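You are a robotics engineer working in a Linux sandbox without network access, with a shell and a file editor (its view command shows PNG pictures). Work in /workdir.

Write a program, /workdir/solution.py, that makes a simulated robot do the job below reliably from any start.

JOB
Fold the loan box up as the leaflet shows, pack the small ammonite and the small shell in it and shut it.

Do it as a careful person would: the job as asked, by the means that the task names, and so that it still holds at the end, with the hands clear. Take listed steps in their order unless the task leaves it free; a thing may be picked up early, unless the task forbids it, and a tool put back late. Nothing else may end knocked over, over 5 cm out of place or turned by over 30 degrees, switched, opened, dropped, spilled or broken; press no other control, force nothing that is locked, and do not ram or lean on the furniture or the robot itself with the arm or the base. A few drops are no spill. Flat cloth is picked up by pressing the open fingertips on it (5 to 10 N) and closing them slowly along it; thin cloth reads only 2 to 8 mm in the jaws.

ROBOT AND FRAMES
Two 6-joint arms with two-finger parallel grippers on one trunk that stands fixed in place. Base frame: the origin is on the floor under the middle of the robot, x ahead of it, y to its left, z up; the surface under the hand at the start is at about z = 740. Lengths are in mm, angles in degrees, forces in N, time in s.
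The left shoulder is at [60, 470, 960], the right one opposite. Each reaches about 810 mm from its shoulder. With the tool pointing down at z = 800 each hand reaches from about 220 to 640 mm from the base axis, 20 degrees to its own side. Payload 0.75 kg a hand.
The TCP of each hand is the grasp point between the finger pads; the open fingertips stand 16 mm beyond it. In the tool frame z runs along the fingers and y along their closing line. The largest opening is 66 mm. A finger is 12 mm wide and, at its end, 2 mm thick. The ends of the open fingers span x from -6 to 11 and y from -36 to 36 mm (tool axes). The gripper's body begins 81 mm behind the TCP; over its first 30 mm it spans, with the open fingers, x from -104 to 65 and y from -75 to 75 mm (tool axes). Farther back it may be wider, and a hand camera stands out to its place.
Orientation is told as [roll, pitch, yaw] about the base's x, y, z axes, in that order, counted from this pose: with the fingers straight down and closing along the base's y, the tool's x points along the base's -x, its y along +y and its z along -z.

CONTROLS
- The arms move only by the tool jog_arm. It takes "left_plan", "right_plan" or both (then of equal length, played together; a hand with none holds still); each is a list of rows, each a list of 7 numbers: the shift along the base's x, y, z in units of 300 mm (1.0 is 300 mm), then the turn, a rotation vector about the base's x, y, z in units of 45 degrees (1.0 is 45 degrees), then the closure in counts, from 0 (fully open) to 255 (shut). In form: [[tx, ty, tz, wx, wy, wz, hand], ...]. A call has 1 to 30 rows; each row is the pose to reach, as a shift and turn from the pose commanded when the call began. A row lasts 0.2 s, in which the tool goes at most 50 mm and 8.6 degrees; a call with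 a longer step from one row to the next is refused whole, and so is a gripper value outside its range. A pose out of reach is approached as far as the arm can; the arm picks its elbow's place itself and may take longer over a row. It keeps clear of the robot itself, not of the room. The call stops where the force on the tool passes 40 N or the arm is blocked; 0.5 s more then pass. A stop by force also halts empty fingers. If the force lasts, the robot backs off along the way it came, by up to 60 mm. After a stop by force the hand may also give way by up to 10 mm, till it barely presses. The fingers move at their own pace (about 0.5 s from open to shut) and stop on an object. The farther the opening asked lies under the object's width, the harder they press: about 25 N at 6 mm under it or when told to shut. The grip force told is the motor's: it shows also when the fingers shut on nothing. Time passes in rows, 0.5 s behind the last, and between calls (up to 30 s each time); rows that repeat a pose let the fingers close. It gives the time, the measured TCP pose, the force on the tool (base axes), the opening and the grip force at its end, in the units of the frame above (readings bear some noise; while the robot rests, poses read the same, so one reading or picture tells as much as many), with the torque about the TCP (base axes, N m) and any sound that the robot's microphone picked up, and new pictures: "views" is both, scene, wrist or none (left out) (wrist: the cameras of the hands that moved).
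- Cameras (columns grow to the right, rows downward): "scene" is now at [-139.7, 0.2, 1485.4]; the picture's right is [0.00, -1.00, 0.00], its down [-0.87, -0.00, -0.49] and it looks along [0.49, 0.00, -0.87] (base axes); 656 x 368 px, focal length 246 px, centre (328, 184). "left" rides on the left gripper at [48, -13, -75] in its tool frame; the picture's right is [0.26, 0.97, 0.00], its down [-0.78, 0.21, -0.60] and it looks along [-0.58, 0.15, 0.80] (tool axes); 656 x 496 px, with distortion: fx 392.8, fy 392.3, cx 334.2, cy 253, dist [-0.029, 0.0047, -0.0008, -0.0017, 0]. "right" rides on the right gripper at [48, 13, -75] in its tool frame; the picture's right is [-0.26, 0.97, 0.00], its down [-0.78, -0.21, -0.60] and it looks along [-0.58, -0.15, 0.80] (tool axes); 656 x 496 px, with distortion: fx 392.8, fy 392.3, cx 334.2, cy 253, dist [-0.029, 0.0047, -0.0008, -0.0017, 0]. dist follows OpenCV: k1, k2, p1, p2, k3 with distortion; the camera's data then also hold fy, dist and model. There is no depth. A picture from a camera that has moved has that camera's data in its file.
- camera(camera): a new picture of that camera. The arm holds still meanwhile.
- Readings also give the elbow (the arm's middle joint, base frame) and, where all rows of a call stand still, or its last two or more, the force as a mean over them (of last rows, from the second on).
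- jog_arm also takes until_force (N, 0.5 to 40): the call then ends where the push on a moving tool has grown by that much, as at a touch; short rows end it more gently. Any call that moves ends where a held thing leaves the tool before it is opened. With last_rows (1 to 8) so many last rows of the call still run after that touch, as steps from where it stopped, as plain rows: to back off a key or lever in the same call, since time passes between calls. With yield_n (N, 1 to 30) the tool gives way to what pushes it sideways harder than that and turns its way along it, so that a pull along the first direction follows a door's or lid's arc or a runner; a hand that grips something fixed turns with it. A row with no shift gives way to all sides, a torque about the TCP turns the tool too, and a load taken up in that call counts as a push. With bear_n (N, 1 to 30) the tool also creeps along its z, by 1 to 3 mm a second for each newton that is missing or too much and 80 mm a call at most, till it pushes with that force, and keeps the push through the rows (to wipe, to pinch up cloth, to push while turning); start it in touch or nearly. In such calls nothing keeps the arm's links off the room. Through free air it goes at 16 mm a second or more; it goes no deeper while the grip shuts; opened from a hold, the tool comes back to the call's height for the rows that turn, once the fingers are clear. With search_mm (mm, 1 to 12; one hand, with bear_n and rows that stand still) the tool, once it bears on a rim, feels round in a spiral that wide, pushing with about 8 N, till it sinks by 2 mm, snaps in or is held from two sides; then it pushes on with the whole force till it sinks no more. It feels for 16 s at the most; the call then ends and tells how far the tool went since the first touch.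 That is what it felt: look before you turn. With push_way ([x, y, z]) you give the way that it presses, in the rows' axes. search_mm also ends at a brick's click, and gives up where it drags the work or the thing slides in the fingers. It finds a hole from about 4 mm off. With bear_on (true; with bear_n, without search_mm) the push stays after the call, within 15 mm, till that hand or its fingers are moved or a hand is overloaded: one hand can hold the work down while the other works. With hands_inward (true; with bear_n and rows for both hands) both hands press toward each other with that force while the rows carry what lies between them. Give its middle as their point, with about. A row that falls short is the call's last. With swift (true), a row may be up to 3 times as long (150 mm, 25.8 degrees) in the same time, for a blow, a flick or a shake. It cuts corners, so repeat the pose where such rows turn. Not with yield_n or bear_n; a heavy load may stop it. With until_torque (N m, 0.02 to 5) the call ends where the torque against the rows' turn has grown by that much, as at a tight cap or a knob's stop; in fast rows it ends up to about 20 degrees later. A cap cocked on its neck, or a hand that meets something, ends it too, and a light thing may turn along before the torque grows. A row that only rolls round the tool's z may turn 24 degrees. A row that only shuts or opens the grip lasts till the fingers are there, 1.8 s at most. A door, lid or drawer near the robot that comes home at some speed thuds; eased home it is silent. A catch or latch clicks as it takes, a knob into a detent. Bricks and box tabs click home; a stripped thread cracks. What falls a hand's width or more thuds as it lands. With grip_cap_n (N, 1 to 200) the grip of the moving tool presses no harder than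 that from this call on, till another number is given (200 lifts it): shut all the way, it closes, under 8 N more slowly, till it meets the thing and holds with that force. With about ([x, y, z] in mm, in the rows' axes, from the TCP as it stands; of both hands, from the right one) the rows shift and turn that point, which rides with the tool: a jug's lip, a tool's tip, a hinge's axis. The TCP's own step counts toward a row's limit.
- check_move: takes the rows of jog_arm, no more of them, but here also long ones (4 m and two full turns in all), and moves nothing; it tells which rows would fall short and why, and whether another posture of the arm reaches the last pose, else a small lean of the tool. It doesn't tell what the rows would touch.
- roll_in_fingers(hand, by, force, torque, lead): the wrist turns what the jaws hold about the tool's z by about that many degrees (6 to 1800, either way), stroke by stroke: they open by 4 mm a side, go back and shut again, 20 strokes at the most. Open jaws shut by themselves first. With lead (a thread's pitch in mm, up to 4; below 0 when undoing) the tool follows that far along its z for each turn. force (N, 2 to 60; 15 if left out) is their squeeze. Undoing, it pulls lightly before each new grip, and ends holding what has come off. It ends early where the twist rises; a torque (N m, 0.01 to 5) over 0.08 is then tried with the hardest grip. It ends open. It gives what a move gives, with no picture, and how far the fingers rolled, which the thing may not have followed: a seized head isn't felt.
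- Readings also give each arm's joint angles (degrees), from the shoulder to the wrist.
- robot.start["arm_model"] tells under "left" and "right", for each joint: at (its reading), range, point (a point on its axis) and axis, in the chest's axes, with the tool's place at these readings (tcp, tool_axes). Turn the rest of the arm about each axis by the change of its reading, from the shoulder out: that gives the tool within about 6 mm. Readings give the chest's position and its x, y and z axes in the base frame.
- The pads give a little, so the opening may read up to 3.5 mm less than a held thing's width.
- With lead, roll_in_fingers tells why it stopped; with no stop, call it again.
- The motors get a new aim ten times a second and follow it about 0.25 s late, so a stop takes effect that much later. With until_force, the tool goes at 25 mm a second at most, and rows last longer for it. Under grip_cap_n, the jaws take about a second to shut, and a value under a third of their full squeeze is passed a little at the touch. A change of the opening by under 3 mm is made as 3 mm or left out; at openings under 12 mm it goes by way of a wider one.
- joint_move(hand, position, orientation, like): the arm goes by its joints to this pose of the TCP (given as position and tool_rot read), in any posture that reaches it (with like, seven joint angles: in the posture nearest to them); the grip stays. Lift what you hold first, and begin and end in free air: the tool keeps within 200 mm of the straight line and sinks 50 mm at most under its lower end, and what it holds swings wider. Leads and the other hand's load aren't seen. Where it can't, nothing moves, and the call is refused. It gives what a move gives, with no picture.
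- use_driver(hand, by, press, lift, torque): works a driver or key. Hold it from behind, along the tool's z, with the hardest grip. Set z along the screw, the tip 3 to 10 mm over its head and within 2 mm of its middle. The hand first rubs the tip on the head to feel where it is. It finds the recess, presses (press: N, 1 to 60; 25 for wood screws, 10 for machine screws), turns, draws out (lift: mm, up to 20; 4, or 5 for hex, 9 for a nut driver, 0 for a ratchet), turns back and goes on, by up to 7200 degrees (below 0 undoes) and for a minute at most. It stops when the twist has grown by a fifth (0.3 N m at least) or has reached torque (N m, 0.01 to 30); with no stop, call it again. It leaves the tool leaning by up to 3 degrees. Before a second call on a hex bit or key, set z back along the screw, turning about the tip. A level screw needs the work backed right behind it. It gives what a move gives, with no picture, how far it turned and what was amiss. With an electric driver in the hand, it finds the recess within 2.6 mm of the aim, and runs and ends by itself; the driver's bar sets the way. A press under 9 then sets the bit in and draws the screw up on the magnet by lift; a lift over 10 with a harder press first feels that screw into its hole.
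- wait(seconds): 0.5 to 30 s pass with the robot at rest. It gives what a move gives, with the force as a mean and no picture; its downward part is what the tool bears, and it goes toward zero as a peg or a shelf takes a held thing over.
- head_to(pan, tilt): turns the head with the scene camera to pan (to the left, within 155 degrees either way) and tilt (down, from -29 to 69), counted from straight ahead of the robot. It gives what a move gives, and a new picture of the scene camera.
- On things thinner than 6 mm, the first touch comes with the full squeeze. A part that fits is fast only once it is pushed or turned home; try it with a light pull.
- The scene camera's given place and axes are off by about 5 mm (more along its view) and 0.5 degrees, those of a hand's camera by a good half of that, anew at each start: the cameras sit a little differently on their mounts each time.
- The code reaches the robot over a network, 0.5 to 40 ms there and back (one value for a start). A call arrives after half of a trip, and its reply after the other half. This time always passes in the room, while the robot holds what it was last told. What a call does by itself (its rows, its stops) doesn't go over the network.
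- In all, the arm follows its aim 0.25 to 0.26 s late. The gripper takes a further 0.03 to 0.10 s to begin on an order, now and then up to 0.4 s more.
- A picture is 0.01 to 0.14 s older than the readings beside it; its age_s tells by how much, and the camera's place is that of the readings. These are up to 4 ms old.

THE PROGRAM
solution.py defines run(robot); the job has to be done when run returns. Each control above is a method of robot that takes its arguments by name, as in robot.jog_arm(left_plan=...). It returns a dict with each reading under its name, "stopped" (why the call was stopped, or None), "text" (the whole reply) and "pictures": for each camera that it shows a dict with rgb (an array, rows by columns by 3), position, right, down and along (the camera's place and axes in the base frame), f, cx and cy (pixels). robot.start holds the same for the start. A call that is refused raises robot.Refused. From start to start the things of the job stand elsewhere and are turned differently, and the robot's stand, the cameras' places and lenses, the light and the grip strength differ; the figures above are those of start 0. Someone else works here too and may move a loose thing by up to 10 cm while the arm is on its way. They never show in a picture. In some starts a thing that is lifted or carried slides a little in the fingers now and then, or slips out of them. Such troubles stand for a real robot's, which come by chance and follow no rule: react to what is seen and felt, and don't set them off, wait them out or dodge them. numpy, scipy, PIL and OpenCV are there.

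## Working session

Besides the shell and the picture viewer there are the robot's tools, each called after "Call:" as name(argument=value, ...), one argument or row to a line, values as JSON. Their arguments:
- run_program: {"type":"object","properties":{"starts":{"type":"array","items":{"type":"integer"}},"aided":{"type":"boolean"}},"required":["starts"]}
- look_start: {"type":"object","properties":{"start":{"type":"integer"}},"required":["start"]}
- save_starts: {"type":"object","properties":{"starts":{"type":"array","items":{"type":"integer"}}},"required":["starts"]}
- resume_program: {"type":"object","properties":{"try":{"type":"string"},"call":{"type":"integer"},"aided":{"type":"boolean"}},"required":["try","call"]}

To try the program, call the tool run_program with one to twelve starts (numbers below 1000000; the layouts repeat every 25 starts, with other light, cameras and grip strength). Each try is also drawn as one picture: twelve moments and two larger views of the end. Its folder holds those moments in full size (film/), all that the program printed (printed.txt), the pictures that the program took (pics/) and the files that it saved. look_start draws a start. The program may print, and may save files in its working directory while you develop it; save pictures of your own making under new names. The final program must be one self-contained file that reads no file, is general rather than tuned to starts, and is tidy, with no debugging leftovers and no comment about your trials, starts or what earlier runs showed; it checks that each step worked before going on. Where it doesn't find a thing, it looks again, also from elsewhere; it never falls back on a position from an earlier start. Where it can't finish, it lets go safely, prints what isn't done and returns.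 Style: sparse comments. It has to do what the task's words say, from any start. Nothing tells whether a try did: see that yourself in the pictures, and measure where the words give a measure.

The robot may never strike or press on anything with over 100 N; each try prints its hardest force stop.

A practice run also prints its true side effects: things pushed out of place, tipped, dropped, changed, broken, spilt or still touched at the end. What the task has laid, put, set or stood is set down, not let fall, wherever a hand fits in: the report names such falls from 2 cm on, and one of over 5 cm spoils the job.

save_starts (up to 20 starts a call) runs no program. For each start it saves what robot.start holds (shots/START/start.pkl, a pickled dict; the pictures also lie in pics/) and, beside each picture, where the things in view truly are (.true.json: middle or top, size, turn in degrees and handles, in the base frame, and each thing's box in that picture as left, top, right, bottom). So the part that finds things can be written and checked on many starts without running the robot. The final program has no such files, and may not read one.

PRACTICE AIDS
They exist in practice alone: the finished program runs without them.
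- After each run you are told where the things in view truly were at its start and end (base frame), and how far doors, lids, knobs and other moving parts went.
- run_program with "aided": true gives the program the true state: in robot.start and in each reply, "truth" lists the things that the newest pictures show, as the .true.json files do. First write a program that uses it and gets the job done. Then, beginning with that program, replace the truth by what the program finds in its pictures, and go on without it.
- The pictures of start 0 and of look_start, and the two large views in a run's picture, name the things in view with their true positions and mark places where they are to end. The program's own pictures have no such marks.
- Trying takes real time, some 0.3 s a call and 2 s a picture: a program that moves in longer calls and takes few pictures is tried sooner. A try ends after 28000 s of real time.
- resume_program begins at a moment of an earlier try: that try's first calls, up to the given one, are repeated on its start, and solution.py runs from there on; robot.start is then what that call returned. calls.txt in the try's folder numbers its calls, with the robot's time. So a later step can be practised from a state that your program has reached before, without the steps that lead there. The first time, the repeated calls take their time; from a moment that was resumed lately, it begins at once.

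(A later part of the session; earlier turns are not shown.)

```bash
cd /workdir && wc -l src/*.py && ls runs | tail -20 && cat dev/mk.sh && cat src/c_vision.py
```

```text
  110 src/a_kin.py
  103 src/b_box.py
  327 src/c_vision.py
  219 src/d_rig.py
   56 src/e_space.py
  250 src/f_hands.py
  622 src/g_job.py
 1687 total
058_start17
059_start20
059_start21
059_start22
059_start23
059_start24
059_start3
059_start39
059_start40
059_start41
059_start42
059_start43
059_start44
060_start39
061_start28
061_start3
061_start39
061_start43
061_start50
061_start61
#!/bin/bash
# usage: mk.sh 'settings' [experiment file]
cd /workdir; cat src/*.py dev/harness.py > solution.py; echo "$1" >> solution.py; [ -n "$2" ] && cat dev/$2.py >> solution.py; python3 -m py_compile solution.py
# ---------------------------------------------------------------- seeing

WORK_AREA = (255, -450), (520, 300)


class View:
    """One picture with the readings that belong to it; `grey` is the mat's colour as this camera last showed it."""

    def __init__(self, name, reply, readings, grey=0.0):
        data = reply["pictures"][name]
        self.name = name
        self.given = vec(*data["position"]), np.column_stack([data["right"], data["down"], data["along"]])
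        self.focal = vec(data["f"], data.get("fy", data["f"]))
        self.centre = vec(data["cx"], data["cy"])
        self.dist = np.zeros(5) if data.get("dist") is None else vec(*data["dist"])
        self.q = inverse(name, *read_pose(readings, name)) if name in HANDS else None
        rgb = data["rgb"].astype(np.float32)
        smooth = cv2.GaussianBlur(rgb, (0, 0), 1.0)
        self.light = smooth.sum(2) + 30
        dark = (smooth.max(2) < 0.33 * np.percentile(smooth.max(2), 90)) & (smooth[..., 0] - smooth[..., 2] < 22)
        size = 9 if name in HANDS else 3
        self.robot = cv2.dilate(cv2.morphologyEx(dark.astype(np.uint8), cv2.MORPH_OPEN, np.ones((size, size))),
                                np.ones((size - 2, size - 2))) > 0
        # Warmth is how much redder than the grey mat a pixel is, whatever its brightness.
        self.warmth = (smooth[..., 0] - smooth[..., 2]) / self.light
        table = Map(self, self.given, *WORK_AREA, 4.0)
        values = table.warmth[table.seen & (table.warmth > grey - 0.06)]
        self.grey = np.median(values[values < np.percentile(values, 2) + 0.055]) if len(values) > 150 else grey
        self.warmth -= self.grey
        self.tint = rgb[..., 0] - rgb[..., 2] - self.grey * (rgb.sum(2) + 30)

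    def project(self, camera, points):
        local = (points - camera[0]) @ camera[1]
        depth = np.maximum(local[..., 2], 1e-3)
        x, y = np.clip(local[..., 0] / depth, -2, 2), np.clip(local[..., 1] / depth, -2, 2)
        k1, k2, p1, p2, k3 = self.dist
        r = x * x + y * y
        g = 1 + r * (k1 + r * (k2 + r * k3))
        bent = np.stack([x * g + 2 * p1 * x * y + p2 * (r + 2 * x * x),
                         y * g + 2 * p2 * x * y + p1 * (r + 2 * y * y)], -1)
        return np.where(local[..., 2:] > 10, bent * self.focal + self.centre, -1e4)

    def sample(self, image, at):
        return map_coordinates(np.where(self.robot, np.nan, image), [at[..., 1], at[..., 0]], order=1, cval=np.nan)


class Map:
    """A view laid flat on a level plane: rows run along x, columns along y."""

    def __init__(self, view, camera, low, high, step, height=TABLE):
        self.low, self.step, self.eye = vec(*low), step, camera[0]
        x, y = np.meshgrid(np.arange(low[0], high[0], step), np.arange(low[1], high[1], step), indexing="ij")
        self.points = np.stack([x, y, np.full(x.shape, height)], -1)
        at = view.project(camera, self.points).astype(np.float32)
        self.light, self.warmth, clear = (cv2.remap(image, at[..., 0], at[..., 1], cv2.INTER_LINEAR) for image in
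                                          (view.light, view.warmth, (~view.robot).astype(np.float32)))
        self.seen = clear > 0.99
        self.card = np.clip((self.warmth - 0.06) / 0.025, -1, 1) * self.seen

    def covered(self, frames):
        """The cells behind the box."""
        mask = np.zeros(self.seen.shape, np.uint8)
        for _, _, shadow in shadows(frames, self.eye):
            cells = (shadow[:, :2] - self.low)[:, ::-1] / self.step
            cv2.fillConvexPoly(mask, np.round(cells * 16).astype(np.int32), 1, shift=4)
        return mask

    def disc(self, radius):
        return cv2.getStructuringElement(cv2.MORPH_ELLIPSE, (int(radius / self.step) * 2 + 1,) * 2)

    def mean(self, image, kernel):
        return cv2.filter2D(image.astype(np.float32), -1, kernel / kernel.sum(), borderType=cv2.BORDER_CONSTANT)

    def blobs(self, score, least, weights, radius):
        """The middles of the weights round the peaks of a score, the highest first."""
        while score.max() > least:
            middle = peak = self.points.reshape(-1, 3)[score.argmax()]
            for _ in range(4):
                near = weights * (np.linalg.norm(self.points - middle, axis=2) < radius)
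                middle = np.tensordot(near, self.points, 2) / near.sum()
            score = score * (np.linalg.norm(self.points - middle, axis=2) > radius + 10)
            score = score * (np.linalg.norm(self.points - peak, axis=2) > 10)
            yield middle

    def match(self, frames, reach):
        """The shift, within reach, that best lays the box on the card seen, and a score that is 1 in full view."""
        shape = self.covered(frames)
        ring, core = cv2.dilate(shape, self.disc(24)) - shape, cv2.erode(shape, self.disc(24))
        pattern = (shape - 0.8 * core - ring).astype(np.float32)
        n = int(reach / self.step) + 1
        scores = cv2.matchTemplate(np.pad(self.card.astype(np.float32), n), pattern, cv2.TM_CCORR)
        shifts = (np.moveaxis(np.indices(scores.shape), 0, -1) - n) * self.step
        scores = scores / np.abs(pattern).sum() - 0.02 * (shifts ** 2).sum(2) / reach ** 2
        return scores.max(), shifts.reshape(-1, 2)[scores.argmax()]


# The state: errors of each arm (joints, foot, camera mount), of the scene camera, the box's pose, its hinges,
# and a small error of the camera that is new for each picture.
SLOT = {"left": slice(0, 18), "right": slice(18, 36), "scene": slice(36, 42)}
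BOX, FOLDS, SHAKE = slice(42, 48), slice(48, 48 + len(HINGES)), slice(48 + len(HINGES), 54 + len(HINGES))
PLANAR = BOX.start + np.array([0, 1, 5])
FOLD = {name: FOLDS.start + i for i, name in enumerate(HINGES)}
ARM_SPREAD = np.r_[rad([1.2, 0.5, 0.5, 3, 3, 2]), 7, 4, 2, rad([0.3, 0.3, 0.01]), 2, 2, 2.5, rad([0.4, 0.4, 0.8])]
SCENE_SPREAD = np.r_[4, 4, 8, rad([0.5, 0.5, 0.5])]
SHAKE_SPREAD = np.r_[0.25, 0.25, 0.25, rad([0.06, 0.06, 0.06])]


class World:
    """Keeps one estimate of where the arms, the cameras and the box truly are, and refines it with each picture."""

    def __init__(self, start):
        self.x = np.zeros(SHAKE.stop)
        self.x[BOX][:3] = 380, 0, TABLE + CARD / 2
        spread = np.r_[ARM_SPREAD, ARM_SPREAD, SCENE_SPREAD, 120, 120, 0.1, rad([0.03, 0.03, 60]),
                       np.full(len(HINGES), 1e-3), SHAKE_SPREAD]
        self.P = np.diag(spread ** 2)
        self.mount = {}
        for hand in HANDS:
            (p, R), (eye, axes) = read_pose(start, hand), View(hand, start, start).given
            self.mount[hand] = (eye - p) @ R, rot(rotvec(R.T @ axes))

    def tool(self, hand, q, x=None):
        c = (self.x if x is None else x)[SLOT[hand]]
        p, R = forward(hand, q + c[:6])
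        lean = rot(c[9:12])
        return shoulder(hand) + c[6:9] + lean @ (p - shoulder(hand)), lean @ R

    def joints(self, hand, p, R):
        c = self.x[SLOT[hand]]
        lean = rot(c[9:12])
        return inverse(hand, shoulder(hand) + (p - shoulder(hand) - c[6:9]) @ lean, lean.T @ R) - c[:6]

    def camera(self, view, x=None):
        x = self.x if x is None else x
        eye, axes = view.given
        if view.name in HANDS:
            p, R = self.tool(view.name, view.q, x)
            eye, axes = p + R @ self.mount[view.name][0], R @ self.mount[view.name][1]
        error = x[SLOT[view.name]][-6:] + x[SHAKE]
        return eye + axes @ error[:3], axes @ rot(error[3:])

    def box(self, x=None):
        b = (self.x if x is None else x)[BOX]
        return b[:3].copy(), rot(vec(b[3], b[4], 0)) @ rot(Z * b[5])

    def frames(self, x=None):
        x = self.x if x is None else x
        return panel_frames(x[FOLDS], *self.box(x))

    def angle(self, name):
        return deg(self.x[FOLD[name]])

    def doubt(self, name):
        return deg(np.sqrt(self.P[FOLD[name], FOLD[name]]))

    def assume(self, index, value, spread):
        self.x[index] = value
        self.P[index, :] = self.P[:, index] = 0
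        self.P[index, index] = spread ** 2

    def assume_box(self, spread, pose=None):
        """Forgets all about the box's place but that it is near this (x, y, yaw)."""
        for i, value, s in zip(PLANAR, self.x[PLANAR] if pose is None else pose, (spread, spread, spread / 150)):
            self.assume(i, value, s)

    def assume_fold(self, name, angle, spread):
        self.assume(FOLD[name], rad(angle), rad(spread))

    def assume_folds(self, folds):
        for name, (angle, spread) in folds.items():
            self.assume_fold(name, angle, spread)

    def surroundings(self, view, x, step):
        centre = x[BOX][:2] + self.box(x)[1][:2, 1] * 40
        return Map(view, self.camera(view, x), centre - 400, centre + 400, step)

    def find_box(self, view, x, reach, turn):
        """The state with the box shifted and turned so that it best covers the card in the view, and its score."""
        flat, fits = self.surroundings(view, x, 4.0), []
        for by in np.linspace(-turn, turn, 2 * int(turn / rad(4)) + 3):
            turned = x + np.eye(len(x))[PLANAR[2]] * by
            score, shift = flat.match(self.frames(turned), reach)
            turned[PLANAR[:2]] += shift
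            fits.append((score, turned))
        return max(fits, key=lambda fit: fit[0])

    def odds(self, flat, x, i, values):
        """How likely each value for one entry of the state is, by the card that the box then covers."""
        fits = [flat.card[flat.covered(self.frames(np.where(np.arange(len(x)) == i, value, x))) > 0].sum() for value in values]
        logs = np.array(fits) / 10 - 0.5 * (values - self.x[i]) ** 2 / self.P[i, i]
        return np.exp(logs - logs.max()) / np.exp(logs - logs.max()).sum()

    def choices(self, i, about, narrowing=1.0):
        spread = np.sqrt(self.P[i, i])
        values = about + spread * narrowing * np.linspace(-3, 3, 41 if i >= FOLDS.start and spread > rad(12) else 13)
        return np.unique(np.clip(values, rad(-10), rad(135))) if i >= FOLDS.start else values

    def find_folds(self, view, x, loose):
        """Tries the loose values in turn for those with which the box best covers the card in the view."""
        flat, x = self.surroundings(view, x, 2.0), x.copy()
        for narrowing in (1, 0.3, 0.15):
            for i in loose:
                values = self.choices(i, x[i], narrowing)
                x[i] = values[self.odds(flat, x, i, values).argmax()]
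        return x

    def unclear_folds(self, view, x, loose):
        """The hinges for which the view allows quite other angles too, each with its mean and spread."""
        flat = self.surroundings(view, x, 2.0)
        for i in loose:
            values = self.choices(i, self.x[i])
            odds = self.odds(flat, x, i, values)
            spread = np.sqrt(odds @ (values - x[i]) ** 2)
            if spread > rad(6):
                yield i, odds @ values, max(rad(4), np.sqrt(odds @ (values - odds @ values) ** 2))

    def edges(self, view, x, image, least, reach):
        """Looks across the box's outline for the step from card to mat."""
        camera, frames = self.camera(view, x), self.frames(x)
        owner, spots, normals = outline(frames, camera[0])
        shadow = cast(place(frames, owner, spots), camera[0])
        at, along, out = (view.project(camera, shadow + d) for d in (0, np.cross(Z, normals), normals))
        across = unit((along - at)[:, ::-1] * (1, -1) + 1e-9)
        across *= np.sign(((out - at) * across).sum(1))[:, None]
        steps = np.arange(-reach - 1.5, reach + 1.51, 0.5)
        profile = view.sample(image, at[:, None] + across[:, None] * steps[:, None])
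        in_view = np.isfinite(profile[:, np.abs(steps) < 2]).all(1)
        drop = np.nan_to_num(profile[:, :-6] - profile[:, 6:]) * (1 - 0.3 * np.abs(steps[3:-3]) / reach)
        k, n = np.clip(drop.argmax(1), 1, drop.shape[1] - 2), np.arange(len(at))
        a, b, c = drop[n, k - 1], drop[n, k], drop[n, k + 1]
        offset = steps[k + 3] + 0.5 * np.clip(0.5 * (a - c) / np.minimum(a - 2 * b + c, -1e-6), -1, 1)
        found = b > least
        return owner[found], spots[found], (at + across * offset[:, None])[found], across[found], in_view.sum()

    def solve(self, view, x, owner, spots, at, across, scale):
        """Robust Gauss-Newton steps on the distances of the model's points from the lines seen."""
        def misfit(x):
            return ((view.project(self.camera(view, x), place(self.frames(x), owner, spots)) - at) * across).sum(1)

        prior = np.linalg.inv(self.P)
        loose = [i for i in FOLD.values() if self.P[i, i] > 2e-6]
        step = np.minimum(np.sqrt(np.diag(self.P)) * 1e-2, 1e-4)
        r, J = misfit(x), np.zeros((len(at), len(x)))
        for i in np.r_[SLOT[view.name], BOX, loose, SHAKE].astype(int):
            J[:, i] = (misfit(x + np.eye(len(x))[i] * step[i]) - r) / step[i]
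        change = np.zeros(len(x))
        for _ in range(6):
            weight = 1 / (1 + ((r + J @ change) / scale) ** 2) / (2 * scale) ** 2
            information = prior + J.T @ (J * weight[:, None])
            change = -np.linalg.solve(information, J.T @ (weight * r) + prior @ (x - self.x))
        return x + change, information, r + J @ change

    def explain(self, view, seen):
        """The likeliest state in which the view shows the box's floor plane as it does in the state `seen`."""
        grid = np.array([(a, b, 0) for a in range(-150, 151, 75) for b in range(-200, 301, 100)], float)
        at = view.project(self.camera(view, seen), place(self.frames(seen), np.zeros(len(grid), int), grid))
        shown = (np.abs(at - view.centre) < view.centre * 1.3).all(1)
        spots, at, x = np.repeat(grid[shown], 2, 0), np.repeat(at[shown], 2, 0), seen
        for _ in range(2):
            x = self.solve(view, x, np.zeros(len(at), int), spots, at, np.tile(np.eye(2), (len(at) // 2, 1)), 4.0)[0]
        return x

    def update(self, view, reach=0):
        """Takes a picture into the estimate if the box's outline, sought within reach, fits; tells whether it did."""
        x = self.x
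        if reach:
            x = self.find_box(view, x, reach, min(reach / 150, rad(40)))[1]
            x = self.explain(view, self.find_box(view, x, 15, rad(3))[1])
        loose = [FOLD[name] for name in HINGES if self.doubt(name) > 3]
        if loose:
            x = self.find_folds(view, x, [*loose, *PLANAR])
        size = 1.0 if view.name in HANDS else 0.4
        warm, tint = (np.clip(view.warmth, 0, 0.11), 0.035), (view.tint, 10)
        for image, reach, scale in ((warm, 24, 5), (warm, 12, 2.5), (warm, 6, 1), (tint, 3, 0.6), (tint, 3, 0.5)):
            *found, expected = self.edges(view, x, *image, max(2, round(reach * size)))
            if len(found[0]) < 25:
                return False
            x, information, r = self.solve(view, x, *found, max(scale * size, 0.5))
        surprise = (x - self.x) @ np.linalg.solve(self.P, x - self.x)
        self.quality = (np.abs(r) < 1.2).sum(), expected, surprise
        if (np.abs(r) < 1.2).sum() < max(40, 0.6 * expected) or surprise > 100:
            return False
        unclear = list(self.unclear_folds(view, x, loose))
        self.x, self.P = x, np.linalg.inv(information)
        for entry in (*unclear, *zip(range(SHAKE.start, SHAKE.stop), np.zeros(6), SHAKE_SPREAD)):
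            self.assume(*entry)
        return True


FOSSIL_HEIGHT = 23.0


def find_border(world, view):
    """Points beyond the mat on which the box lies."""
    flat = Map(view, world.camera(view), (245, -600), (800, 600), 4.0)
    box = flat.covered(world.frames())
    plain = cv2.morphologyEx((flat.seen & (np.abs(flat.warmth) < 0.04)).astype(np.uint8), cv2.MORPH_OPEN, flat.disc(16))
    labels = cv2.connectedComponents(plain | cv2.dilate(box, flat.disc(12)))[1]
    mat = plain * (labels == labels[box > 0].max()) | cv2.erode(box, flat.disc(56))
    hull = cv2.convexHull(cv2.findNonZero(mat))
    return flat.points[cv2.fillConvexPoly(np.zeros_like(box), hull, 1) == 0]


def find_fossils(world, view):
    """The middles of the small warm discs that lie free on the mat, the clearest first."""
    flat = Map(view, world.camera(view), (170, -500), (760, 500), 2.0)
    known = flat.seen & (cv2.dilate(flat.covered(world.frames()), flat.disc(5)) == 0)
    warm = np.clip((flat.warmth - 0.03) / 0.03, 0, 1) * known
    mat = known & (np.abs(flat.warmth) < 0.03)
    if mat.sum() < 500:
        return []
    ring = flat.disc(48) - np.pad(flat.disc(36), 6)
    dim = flat.light < 1.35 * np.median(flat.light[mat])
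    around = flat.mean(known, ring)
    score = flat.mean(warm, flat.disc(20)) - flat.mean(known & ~(mat & dim), ring) / np.maximum(around, 0.01)
    return [middle + (flat.eye - middle) * FOSSIL_HEIGHT / 2 / (flat.eye[2] - TABLE)
            for middle in flat.blobs(score * (around > 0.5), 0.65, warm, 36)]


def find_packed(world, view):
    """The middles of the fossils in the box, whose relief stands out from its plain floor."""
    origin, axes = world.box()
    flat = Map(view, world.camera(view), origin[:2] - 100, origin[:2] + 100, 1.0, TABLE + FOSSIL_HEIGHT)
    floor = flat.seen & (np.abs((flat.points - origin) @ axes - 2 * Y)[..., :2] < (64, 50)).all(2)
    contrast = np.abs(flat.warmth - cv2.GaussianBlur(flat.warmth, (0, 0), 4))
    relief = floor & (contrast > max(0.006, 10 * np.percentile(contrast[floor], 20))) if floor.any() else floor
    return [middle - Z * (FOSSIL_HEIGHT / 2 - CARD) for middle in flat.blobs(flat.mean(relief, flat.disc(23)), 0.22, relief, 29)]
```

```bash
cd /workdir && cat src/b_box.py src/d_rig.py
```

```text
# ---------------------------------------------------------------- the box
# Box frame: origin in the middle of the floor panel, x to its near side, y to its lid.

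CARD = 3.0
HALF_X, HALF_Y, WALL, LID = 81.5, 69.1, 49.1, 128.0
FRONT_TOP, INNER_TOP, INNER_END = -118.2, -124.9, -172.3
LID_ROOT, LID_END, FLAP_END = 118.1, 246.1, 287.9
EAR_ROOT, WING_ROOT, WING_END = 65.7, 77.1, 118.4


class Panel:
    """A part of the flat blank, made of convex pieces and hinged to its parent at `pivot`."""

    def __init__(self, parent, pivot, outward, *pieces):
        self.parent = parent
        self.pivot = vec(*pivot, 0)
        self.outward = vec(*outward, 0)
        self.axis = np.cross(self.outward, Z)
        self.solids = [np.array([(*p, z) for z in (-CARD / 2, CARD / 2) for p in piece]) for piece in pieces]
        self.bounds = self.solids[0].min(0), self.solids[0].max(0)
        self.span = ((self.solids[0] - self.pivot) @ self.outward).max()


def box_panels():
    def both(*half):
        return [*half, *((-x, y) for x, y in reversed(half))]

    tabs = [[(s * x, y) for x in (29, 61) for y in (INNER_END + 1, INNER_END - 3)] for s in (1, -1)]
    panels = {
        "floor": Panel(None, (0, 0), (0, 0), both((HALF_X, -HALF_Y), (HALF_X, HALF_Y))),
        "front": Panel("floor", (0, -HALF_Y), (0, -1), both((83.2, -HALF_Y), (83.2, FRONT_TOP))),
        "top": Panel("front", (0, FRONT_TOP), (0, -1), both((79.2, FRONT_TOP), (78.9, INNER_TOP))),
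        "inner": Panel("top", (0, INNER_TOP), (0, -1), both((78.9, INNER_TOP), (76.1, INNER_END)), *tabs),
        "back": Panel("floor", (0, HALF_Y), (0, 1), both((81.7, HALF_Y), (81.7, LID_ROOT))),
        "lid": Panel("back", (0, LID_ROOT), (0, 1), both((77.9, LID_ROOT), (77.9, LID_END))),
        "flap": Panel("lid", (0, LID_END), (0, 1), both((72.8, LID_END), (60.8, FLAP_END))),
    }
    side = [(HALF_X, -66.3), (130.9, -66.3), (130.9, 66.3), (HALF_X, 66.3)]
    wing = [(WING_ROOT, 124.9), (85.4, 126.6), (93.7, 132.2), (102.2, 141.6), (110.6, 154.7),
            (WING_END, 170.3), (WING_END, 224.6), (WING_ROOT, 240.7)]
    for s, name in ((1, "near"), (-1, "far")):
        panels[name + " side"] = Panel("floor", (s * HALF_X, 0), (s, 0), np.multiply(side, (s, 1)))
        for t, end, reach in ((-1, "front", 125.9), (1, "back", 122.7)):
            ear = [(85, EAR_ROOT), (85, reach), (119, reach), (129, reach - 20.2), (129, EAR_ROOT)]
            panels[f"{name} {end} ear"] = Panel(name + " side", (s * 106.7, t * EAR_ROOT), (0, t),
                                                np.multiply(ear, (s, t)))
        panels[name + " wing"] = Panel("lid", (s * WING_ROOT, 182.3), (s, 0), np.multiply(wing, (s, 1)))
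    return panels


PANELS = box_panels()
HINGES = [name for name in PANELS if name != "floor"]
SOLIDS = [(i, solid) for i, panel in enumerate(PANELS.values()) for solid in panel.solids]


def panel_frames(angles, origin, axes):
    """For each panel, (R, t) that takes a point of the flat blank to where it is."""
    frames = {"floor": (axes, origin)}
    for name, angle in zip(HINGES, angles):
        panel = PANELS[name]
        R, t = frames[panel.parent]
        fold = rot(panel.axis * angle)
        frames[name] = (R @ fold, t + R @ (panel.pivot - fold @ panel.pivot))
    return frames


def cast(points, eye):
    """Where the eye's rays through the points meet the table."""
    return eye + (points - eye) * (eye[2] - TABLE) / np.maximum(eye[2] - points[..., 2:], 20)


def shadows(frames, eye):
    """For each convex piece: its panel's number, and its outline as the eye sees it, on the blank and on the table."""
    frames, pieces = list(frames.values()), []
    for i, solid in SOLIDS:
        shadow = cast(solid @ frames[i][0].T + frames[i][1], eye)
        order = cv2.convexHull(shadow[:, :2].astype(np.float32), returnPoints=False)[:, 0]
        pieces.append((i, solid[order], shadow[order]))
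    return pieces


def outline(frames, eye):
    """Points where the eye sees the box against the table: their panel, place on the blank, and outward direction."""
    owner, spots, normals, fences = [], [], [], []
    for i, corners, shadow in shadows(frames, eye):
        outward = unit(np.cross(np.roll(shadow, -1, 0) - shadow, Z) + 1e-9)
        fences.append((outward, (outward * shadow).sum(1)))
        for a, b, normal in zip(corners, np.roll(corners, -1, 0), outward):
            count = int((np.linalg.norm(b - a) - 2) / 3)
            spots += [a + (b - a) * (k + 1) / (count + 1) for k in range(count)]
            owner += [i] * count
            normals += [normal] * count
    owner, spots, normals = map(np.array, (owner, spots, normals))
    beside = cast(place(frames, owner, spots), eye) + normals * vec(0.1, 3, 6)[:, None, None]
    free = np.all([((beside @ outward.T - offsets).max(2) > 0).all(0) for outward, offsets in fences], 0)
    return owner[free], spots[free], normals[free]


def place(frames, owner, spots):
    R, t = map(np.array, zip(*frames.values()))
    return np.einsum("nij,nj->ni", R[owner], spots) + t[owner]


# ---------------------------------------------------------------- moving

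OPEN = 66.0
TIP_Z, TIP_X = 16.2, (-1.5, 8.5)
STIFFNESS = vec(110, 240, 220, 30, 90, 20)  # N m per radian
JOINT_LOW, JOINT_HIGH = rad([-100, -60, 24, -150, 14, -168]), rad([100, 67, 165, 150, 118, 168])
JOINT_PLAY = rad([60, 2.7, 10, 20, 7, 6])


class Stopped(Trouble):
    """The robot ended a move early."""


class Pose:
    """Where a hand is truly to be, with its opening and the force it is to exert."""

    def __init__(self, p, R, gap=OPEN, push=(0, 0, 0)):
        self.p, self.R, self.gap, self.push = vec(*p), R, gap, vec(*push)

    def shifted(self, by=(0, 0, 0), gap=None, push=(0, 0, 0)):
        return Pose(self.p + by, self.R, self.gap if gap is None else gap, push)

    def toward(self, other, share):
        return Pose(self.p + (other.p - self.p) * share, rot(rotvec(other.R @ self.R.T) * share) @ self.R,
                    self.gap + (other.gap - self.gap) * share, self.push + (other.push - self.push) * share)


class Servo:
    """Learns how far each joint of an arm lags its command by friction and weight, and commands that much more."""

    def __init__(self, hand, reply):
        self.hand = hand
        self.q = inverse(hand, *read_pose(reply, hand))
        self.friction, self.sag, self.trim = rad([0.2, 0.7, 0.48, 0.17, 0.15, 0.35]), rad([0, 0.16, 0.14, 0.7, 0, 0.7]), np.zeros(6)
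        self.P = np.diag(np.r_[np.zeros(6), rad([0.08, 0.2, 0.15, 0.08, 0.1, 0.12]), rad([0, 0.04, 0.08, 0.4, 0.3, 0.5]), np.zeros(6)] ** 2)
        self.way, self.sliding, self.learnt_at = np.zeros(6), np.zeros(6), self.q
        self.aim = self.likely_aim(reply)
        self.P[:6, :6] = np.diag(np.r_[3, 3, 4, rad([0.5, 0.5, 0.5])] ** 2)

    def likely_aim(self, reply):
        """The command under which the arm stands where it does and bears the load that it reads."""
        J = jacobian(self.hand, self.q)
        load = J[:3].T @ reply[self.hand + "_contact_force"] / 1000 + J[3:].T @ reply[self.hand + "_ft_torque"]
        return forward(self.hand, self.q - load / STIFFNESS - self.sag * weight_torques(self.hand, self.q))

    def reset(self, aim):
        self.aim, self.way, self.sliding = aim, np.zeros(6), np.zeros(6)
        self.P[:6, :] = self.P[:, :6] = 0
        self.P[:6, :6] = np.diag(np.r_[3, 3, 6, rad([0.7, 0.7, 0.7])] ** 2)

    def commands(self, joints, poses, at):
        """What to command, row by row, to pass through these joint angles."""
        aims = []
        self.sliding = np.zeros(6)
        for q, pose in zip(joints, poses):
            moves = np.abs(q - at) > rad(0.06)
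            self.way = np.where(moves, np.sign(q - at), self.way)
            self.sliding = np.where(moves, np.where(self.sliding * self.way < 0, 0, self.sliding) + q - at, self.sliding)
            at = np.where(moves, q, at)
            load = jacobian(self.hand, q)[:3].T @ pose.push / 1000 / STIFFNESS
            aim = q + self.way * self.friction - self.sag * weight_torques(self.hand, q) + self.trim + load
            aim = np.clip(aim, JOINT_LOW - JOINT_PLAY, JOINT_HIGH + JOINT_PLAY)
            aims.append(Pose(*forward(self.hand, aim), pose.gap))
        return aims

    def rows(self, aims):
        p, R = self.aim
        return [[*((a.p - p) / 300).tolist(), *(deg(rotvec(a.R @ R.T)) / 45).tolist(),
                 float(np.clip(255 * (1 - a.gap / OPEN), 0, 255))] for a in aims]

    def learn(self):
        """Takes in where a move through free air ended."""
        (p, R), q = self.aim, self.q
        weight, moved = weight_torques(self.hand, q), min(1.0, np.linalg.norm(q - self.learnt_at))
        self.learnt_at = q
        self.trim *= 1 - moved
        fade = np.r_[np.ones(18), np.full(6, 1 - moved)]
        self.P = self.P * fade * fade[:, None] + np.diag(np.r_[np.zeros(18), np.full(6, rad(0.1) ** 2 * (2 * moved + 0.05))])
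        commanded = inverse(self.hand, p, R)
        turn = np.eye(6)
        turn[3:, 3:] = R
        use = np.abs(self.sliding) > rad(0.1)
        H = np.hstack([-np.linalg.pinv(jacobian(self.hand, commanded)) @ turn, np.diag(self.way), -np.diag(weight), np.eye(6)])[use]
        miss = (commanded - q - self.way * self.friction + self.sag * weight - self.trim)[use]
        spread = H @ self.P @ H.T
        noise = rad(0.08) ** 2
        noise = noise + np.maximum(0, miss ** 2 / 4 - np.diag(spread) - noise)
        gain = self.P @ H.T @ np.linalg.inv(spread + np.diag(noise))
        change = gain @ miss
        self.P = self.P - gain @ H @ self.P
        self.aim = p + change[:3], R @ rot(change[3:6])
        self.friction = np.maximum(self.friction + change[6:12], rad(0.03))
        self.sag, self.trim = self.sag + change[12:18], self.trim + change[18:]


class Rig:
    """The robot, moved in true coordinates."""

    def __init__(self, robot):
        self.robot, self.reply, self.clicks = robot, robot.start, 0
        self.world = World(robot.start)
        self.greys = {camera: [] for camera in SLOT}
        self.servo = {hand: Servo(hand, robot.start) for hand in HANDS}
        self.goal = {hand: self.pose(hand) for hand in HANDS}

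    def pose(self, hand):
        return Pose(*self.world.tool(hand, self.servo[hand].q), self.reply[hand + "_finger_gap"])

    def play(self, paths, free=True, **options):
        """Plays one pose per row, for one hand or both; `free` tells that the last pose touches nothing."""
        count, aims = max(map(len, paths.values())), {}
        for hand, path in paths.items():
            servo, path = self.servo[hand], path + path[-1:] * (count - len(path))
            last, *joints = [self.world.joints(hand, s.p, s.R) for s in (self.goal[hand], *path)]
            aims[hand] = servo.commands(joints, path, servo.q if free else last)
            self.goal[hand] = path[-1]
        while any(aims.values()):
            aims = self.short_rows(aims)
            done = self.send({hand: some[:30] for hand, some in aims.items()}, options)
            aims = {hand: some[done:] for hand, some in aims.items()}
        for hand in paths if free else ():
            self.servo[hand].learn()

    def short_rows(self, aims):
        """Divides the steps that are too long for one row."""
        rows, last = {hand: [] for hand in aims}, [Pose(*self.servo[hand].aim, aims[hand][0].gap) for hand in aims]
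        for row in zip(*aims.values()):
            n = 1 + int(max(max(np.linalg.norm(b.p - a.p) / 49, deg(angle_between(a.R, b.R)) / 8.4)
                            for a, b in zip(last, row)))
            for hand, a, b in zip(aims, last, row):
                rows[hand] += [a.toward(b, (k + 1) / n) for k in range(n)]
            last = row
        return rows

    def send(self, aims, options):
        """One call of the robot; tells how many of its rows were run."""
        self.reply = self.robot.jog_arm(**{hand + "_plan": self.servo[hand].rows(aims[hand]) for hand in aims}, **options)
        text, stopped = self.reply["text"], self.reply["stopped"]
        self.clicks += text.count("click")
        short = dict(re.findall(r"(left|right) hand out of reach.*?row (\d+)", text))
        done = min(*map(int, short.values()), *map(len, aims.values()), 30)
        for hand, servo in self.servo.items():
            servo.q = inverse(hand, *read_pose(self.reply, hand))
            if stopped or hand in short:
                servo.reset(servo.likely_aim(self.reply))
            elif hand in aims:
                servo.aim = aims[hand][done - 1].p, aims[hand][done - 1].R
        if stopped:
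            self.goal = {hand: self.pose(hand) for hand in HANDS}
            raise Stopped(stopped)
        return done

    def between(self, hand, a, b, step):
        """Rows along a straight line, turning the tool the way the joints can."""
        qa, qb = self.world.joints(hand, a.p, a.R), self.world.joints(hand, b.p, b.R)
        turns = [forward(hand, qa + (qb - qa) * s)[1] for s in np.linspace(0, 1, 5)]
        turn = sum(np.linalg.norm(rotvec(A @ B.T)) for A, B in zip(turns, turns[1:]))
        n = int(max(1, np.ceil(np.linalg.norm(b.p - a.p) / step), np.ceil(deg(turn) / min(5.5, step / 2)), np.ceil(abs(b.gap - a.gap) / 22)))
        poses = [a.toward(b, (i + 1) / n) for i in range(n)]
        if turn > rad(45):
            for i, pose in enumerate(poses):
                pose.R = self.world.tool(hand, qa + (qb - qa) * (i + 1) / n)[1]
        return poses

    def path(self, hand, poses, step):
        return [s for a, b in zip([self.goal[hand], *poses], poses) for s in self.between(hand, a, b, step)]

    def move(self, hand, *poses, step=30.0, **options):
        self.play({hand: self.path(hand, poses, step)}, **options)

    def push(self, hand, *poses, step=8.0, **options):
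        self.move(hand, *poses, step=step, free=False, **options)

    def grip(self, hand, gap, rows=5, **options):
        """Opens or shuts the fingers on the spot, and tells their opening."""
        goal = self.goal[hand]
        self.play({hand: [goal.shifted(gap=gap, push=goal.push)] * rows}, free=False, **options)
        return self.pose(hand).gap

    def rest(self, hand):
        """Stops pushing against the joints' friction, which would add to the force read."""
        self.servo[hand].way[:] = 0
        self.push(hand, self.goal[hand])

    def settle(self, hand, within=0.8):
        for _ in range(4):
            if np.linalg.norm(self.pose(hand).p - self.goal[hand].p) < within:
                break
            self.play({hand: [self.goal[hand]]})

    def view(self, name, reply=None):
        view = View(name, reply or self.robot.camera(camera=name), self.reply, np.median(self.greys[name] or 0.0))
        self.greys[name].append(view.grey)
        return view


def tip(R, gap=0.0, finger=0):
    """From the TCP to the lowest corner of a fingertip (finger: its sign along the tool's y)."""
    share = np.clip(0.5 - 3 * R[2, 0], 0, 1)
    return R @ vec(TIP_X[0] + (TIP_X[1] - TIP_X[0]) * share, finger * gap / 2, TIP_Z)


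def touching(R, point, push=(0, 0, 0), gap=0.0, outward=None):
    """The pose with the fingertips at a point; with `outward`, only the finger that lies that way."""
    finger = 0 if outward is None else np.sign(R[:, 1] @ outward)
    return Pose(point - tip(R, gap, finger), R, gap, push)


def pinching(R, point, push=(0, 0, 0), gap=0.0):
    """The pose with a point midway between the ends of the fingers."""
    return Pose(point - R @ vec(np.mean(TIP_X), 0, TIP_Z), R, gap, push)


def posture(toward, lean, closing, camera=-1):
    """Tool axes for fingers that point down and lean toward a direction; the camera is behind (-1) or ahead (1)."""
    R = tool_axes(toward * np.sin(rad(lean)) - Z * np.cos(rad(lean)), closing)
    return R if R[:, 0] @ toward * camera > 0 else R * (-1, -1, 1)
```

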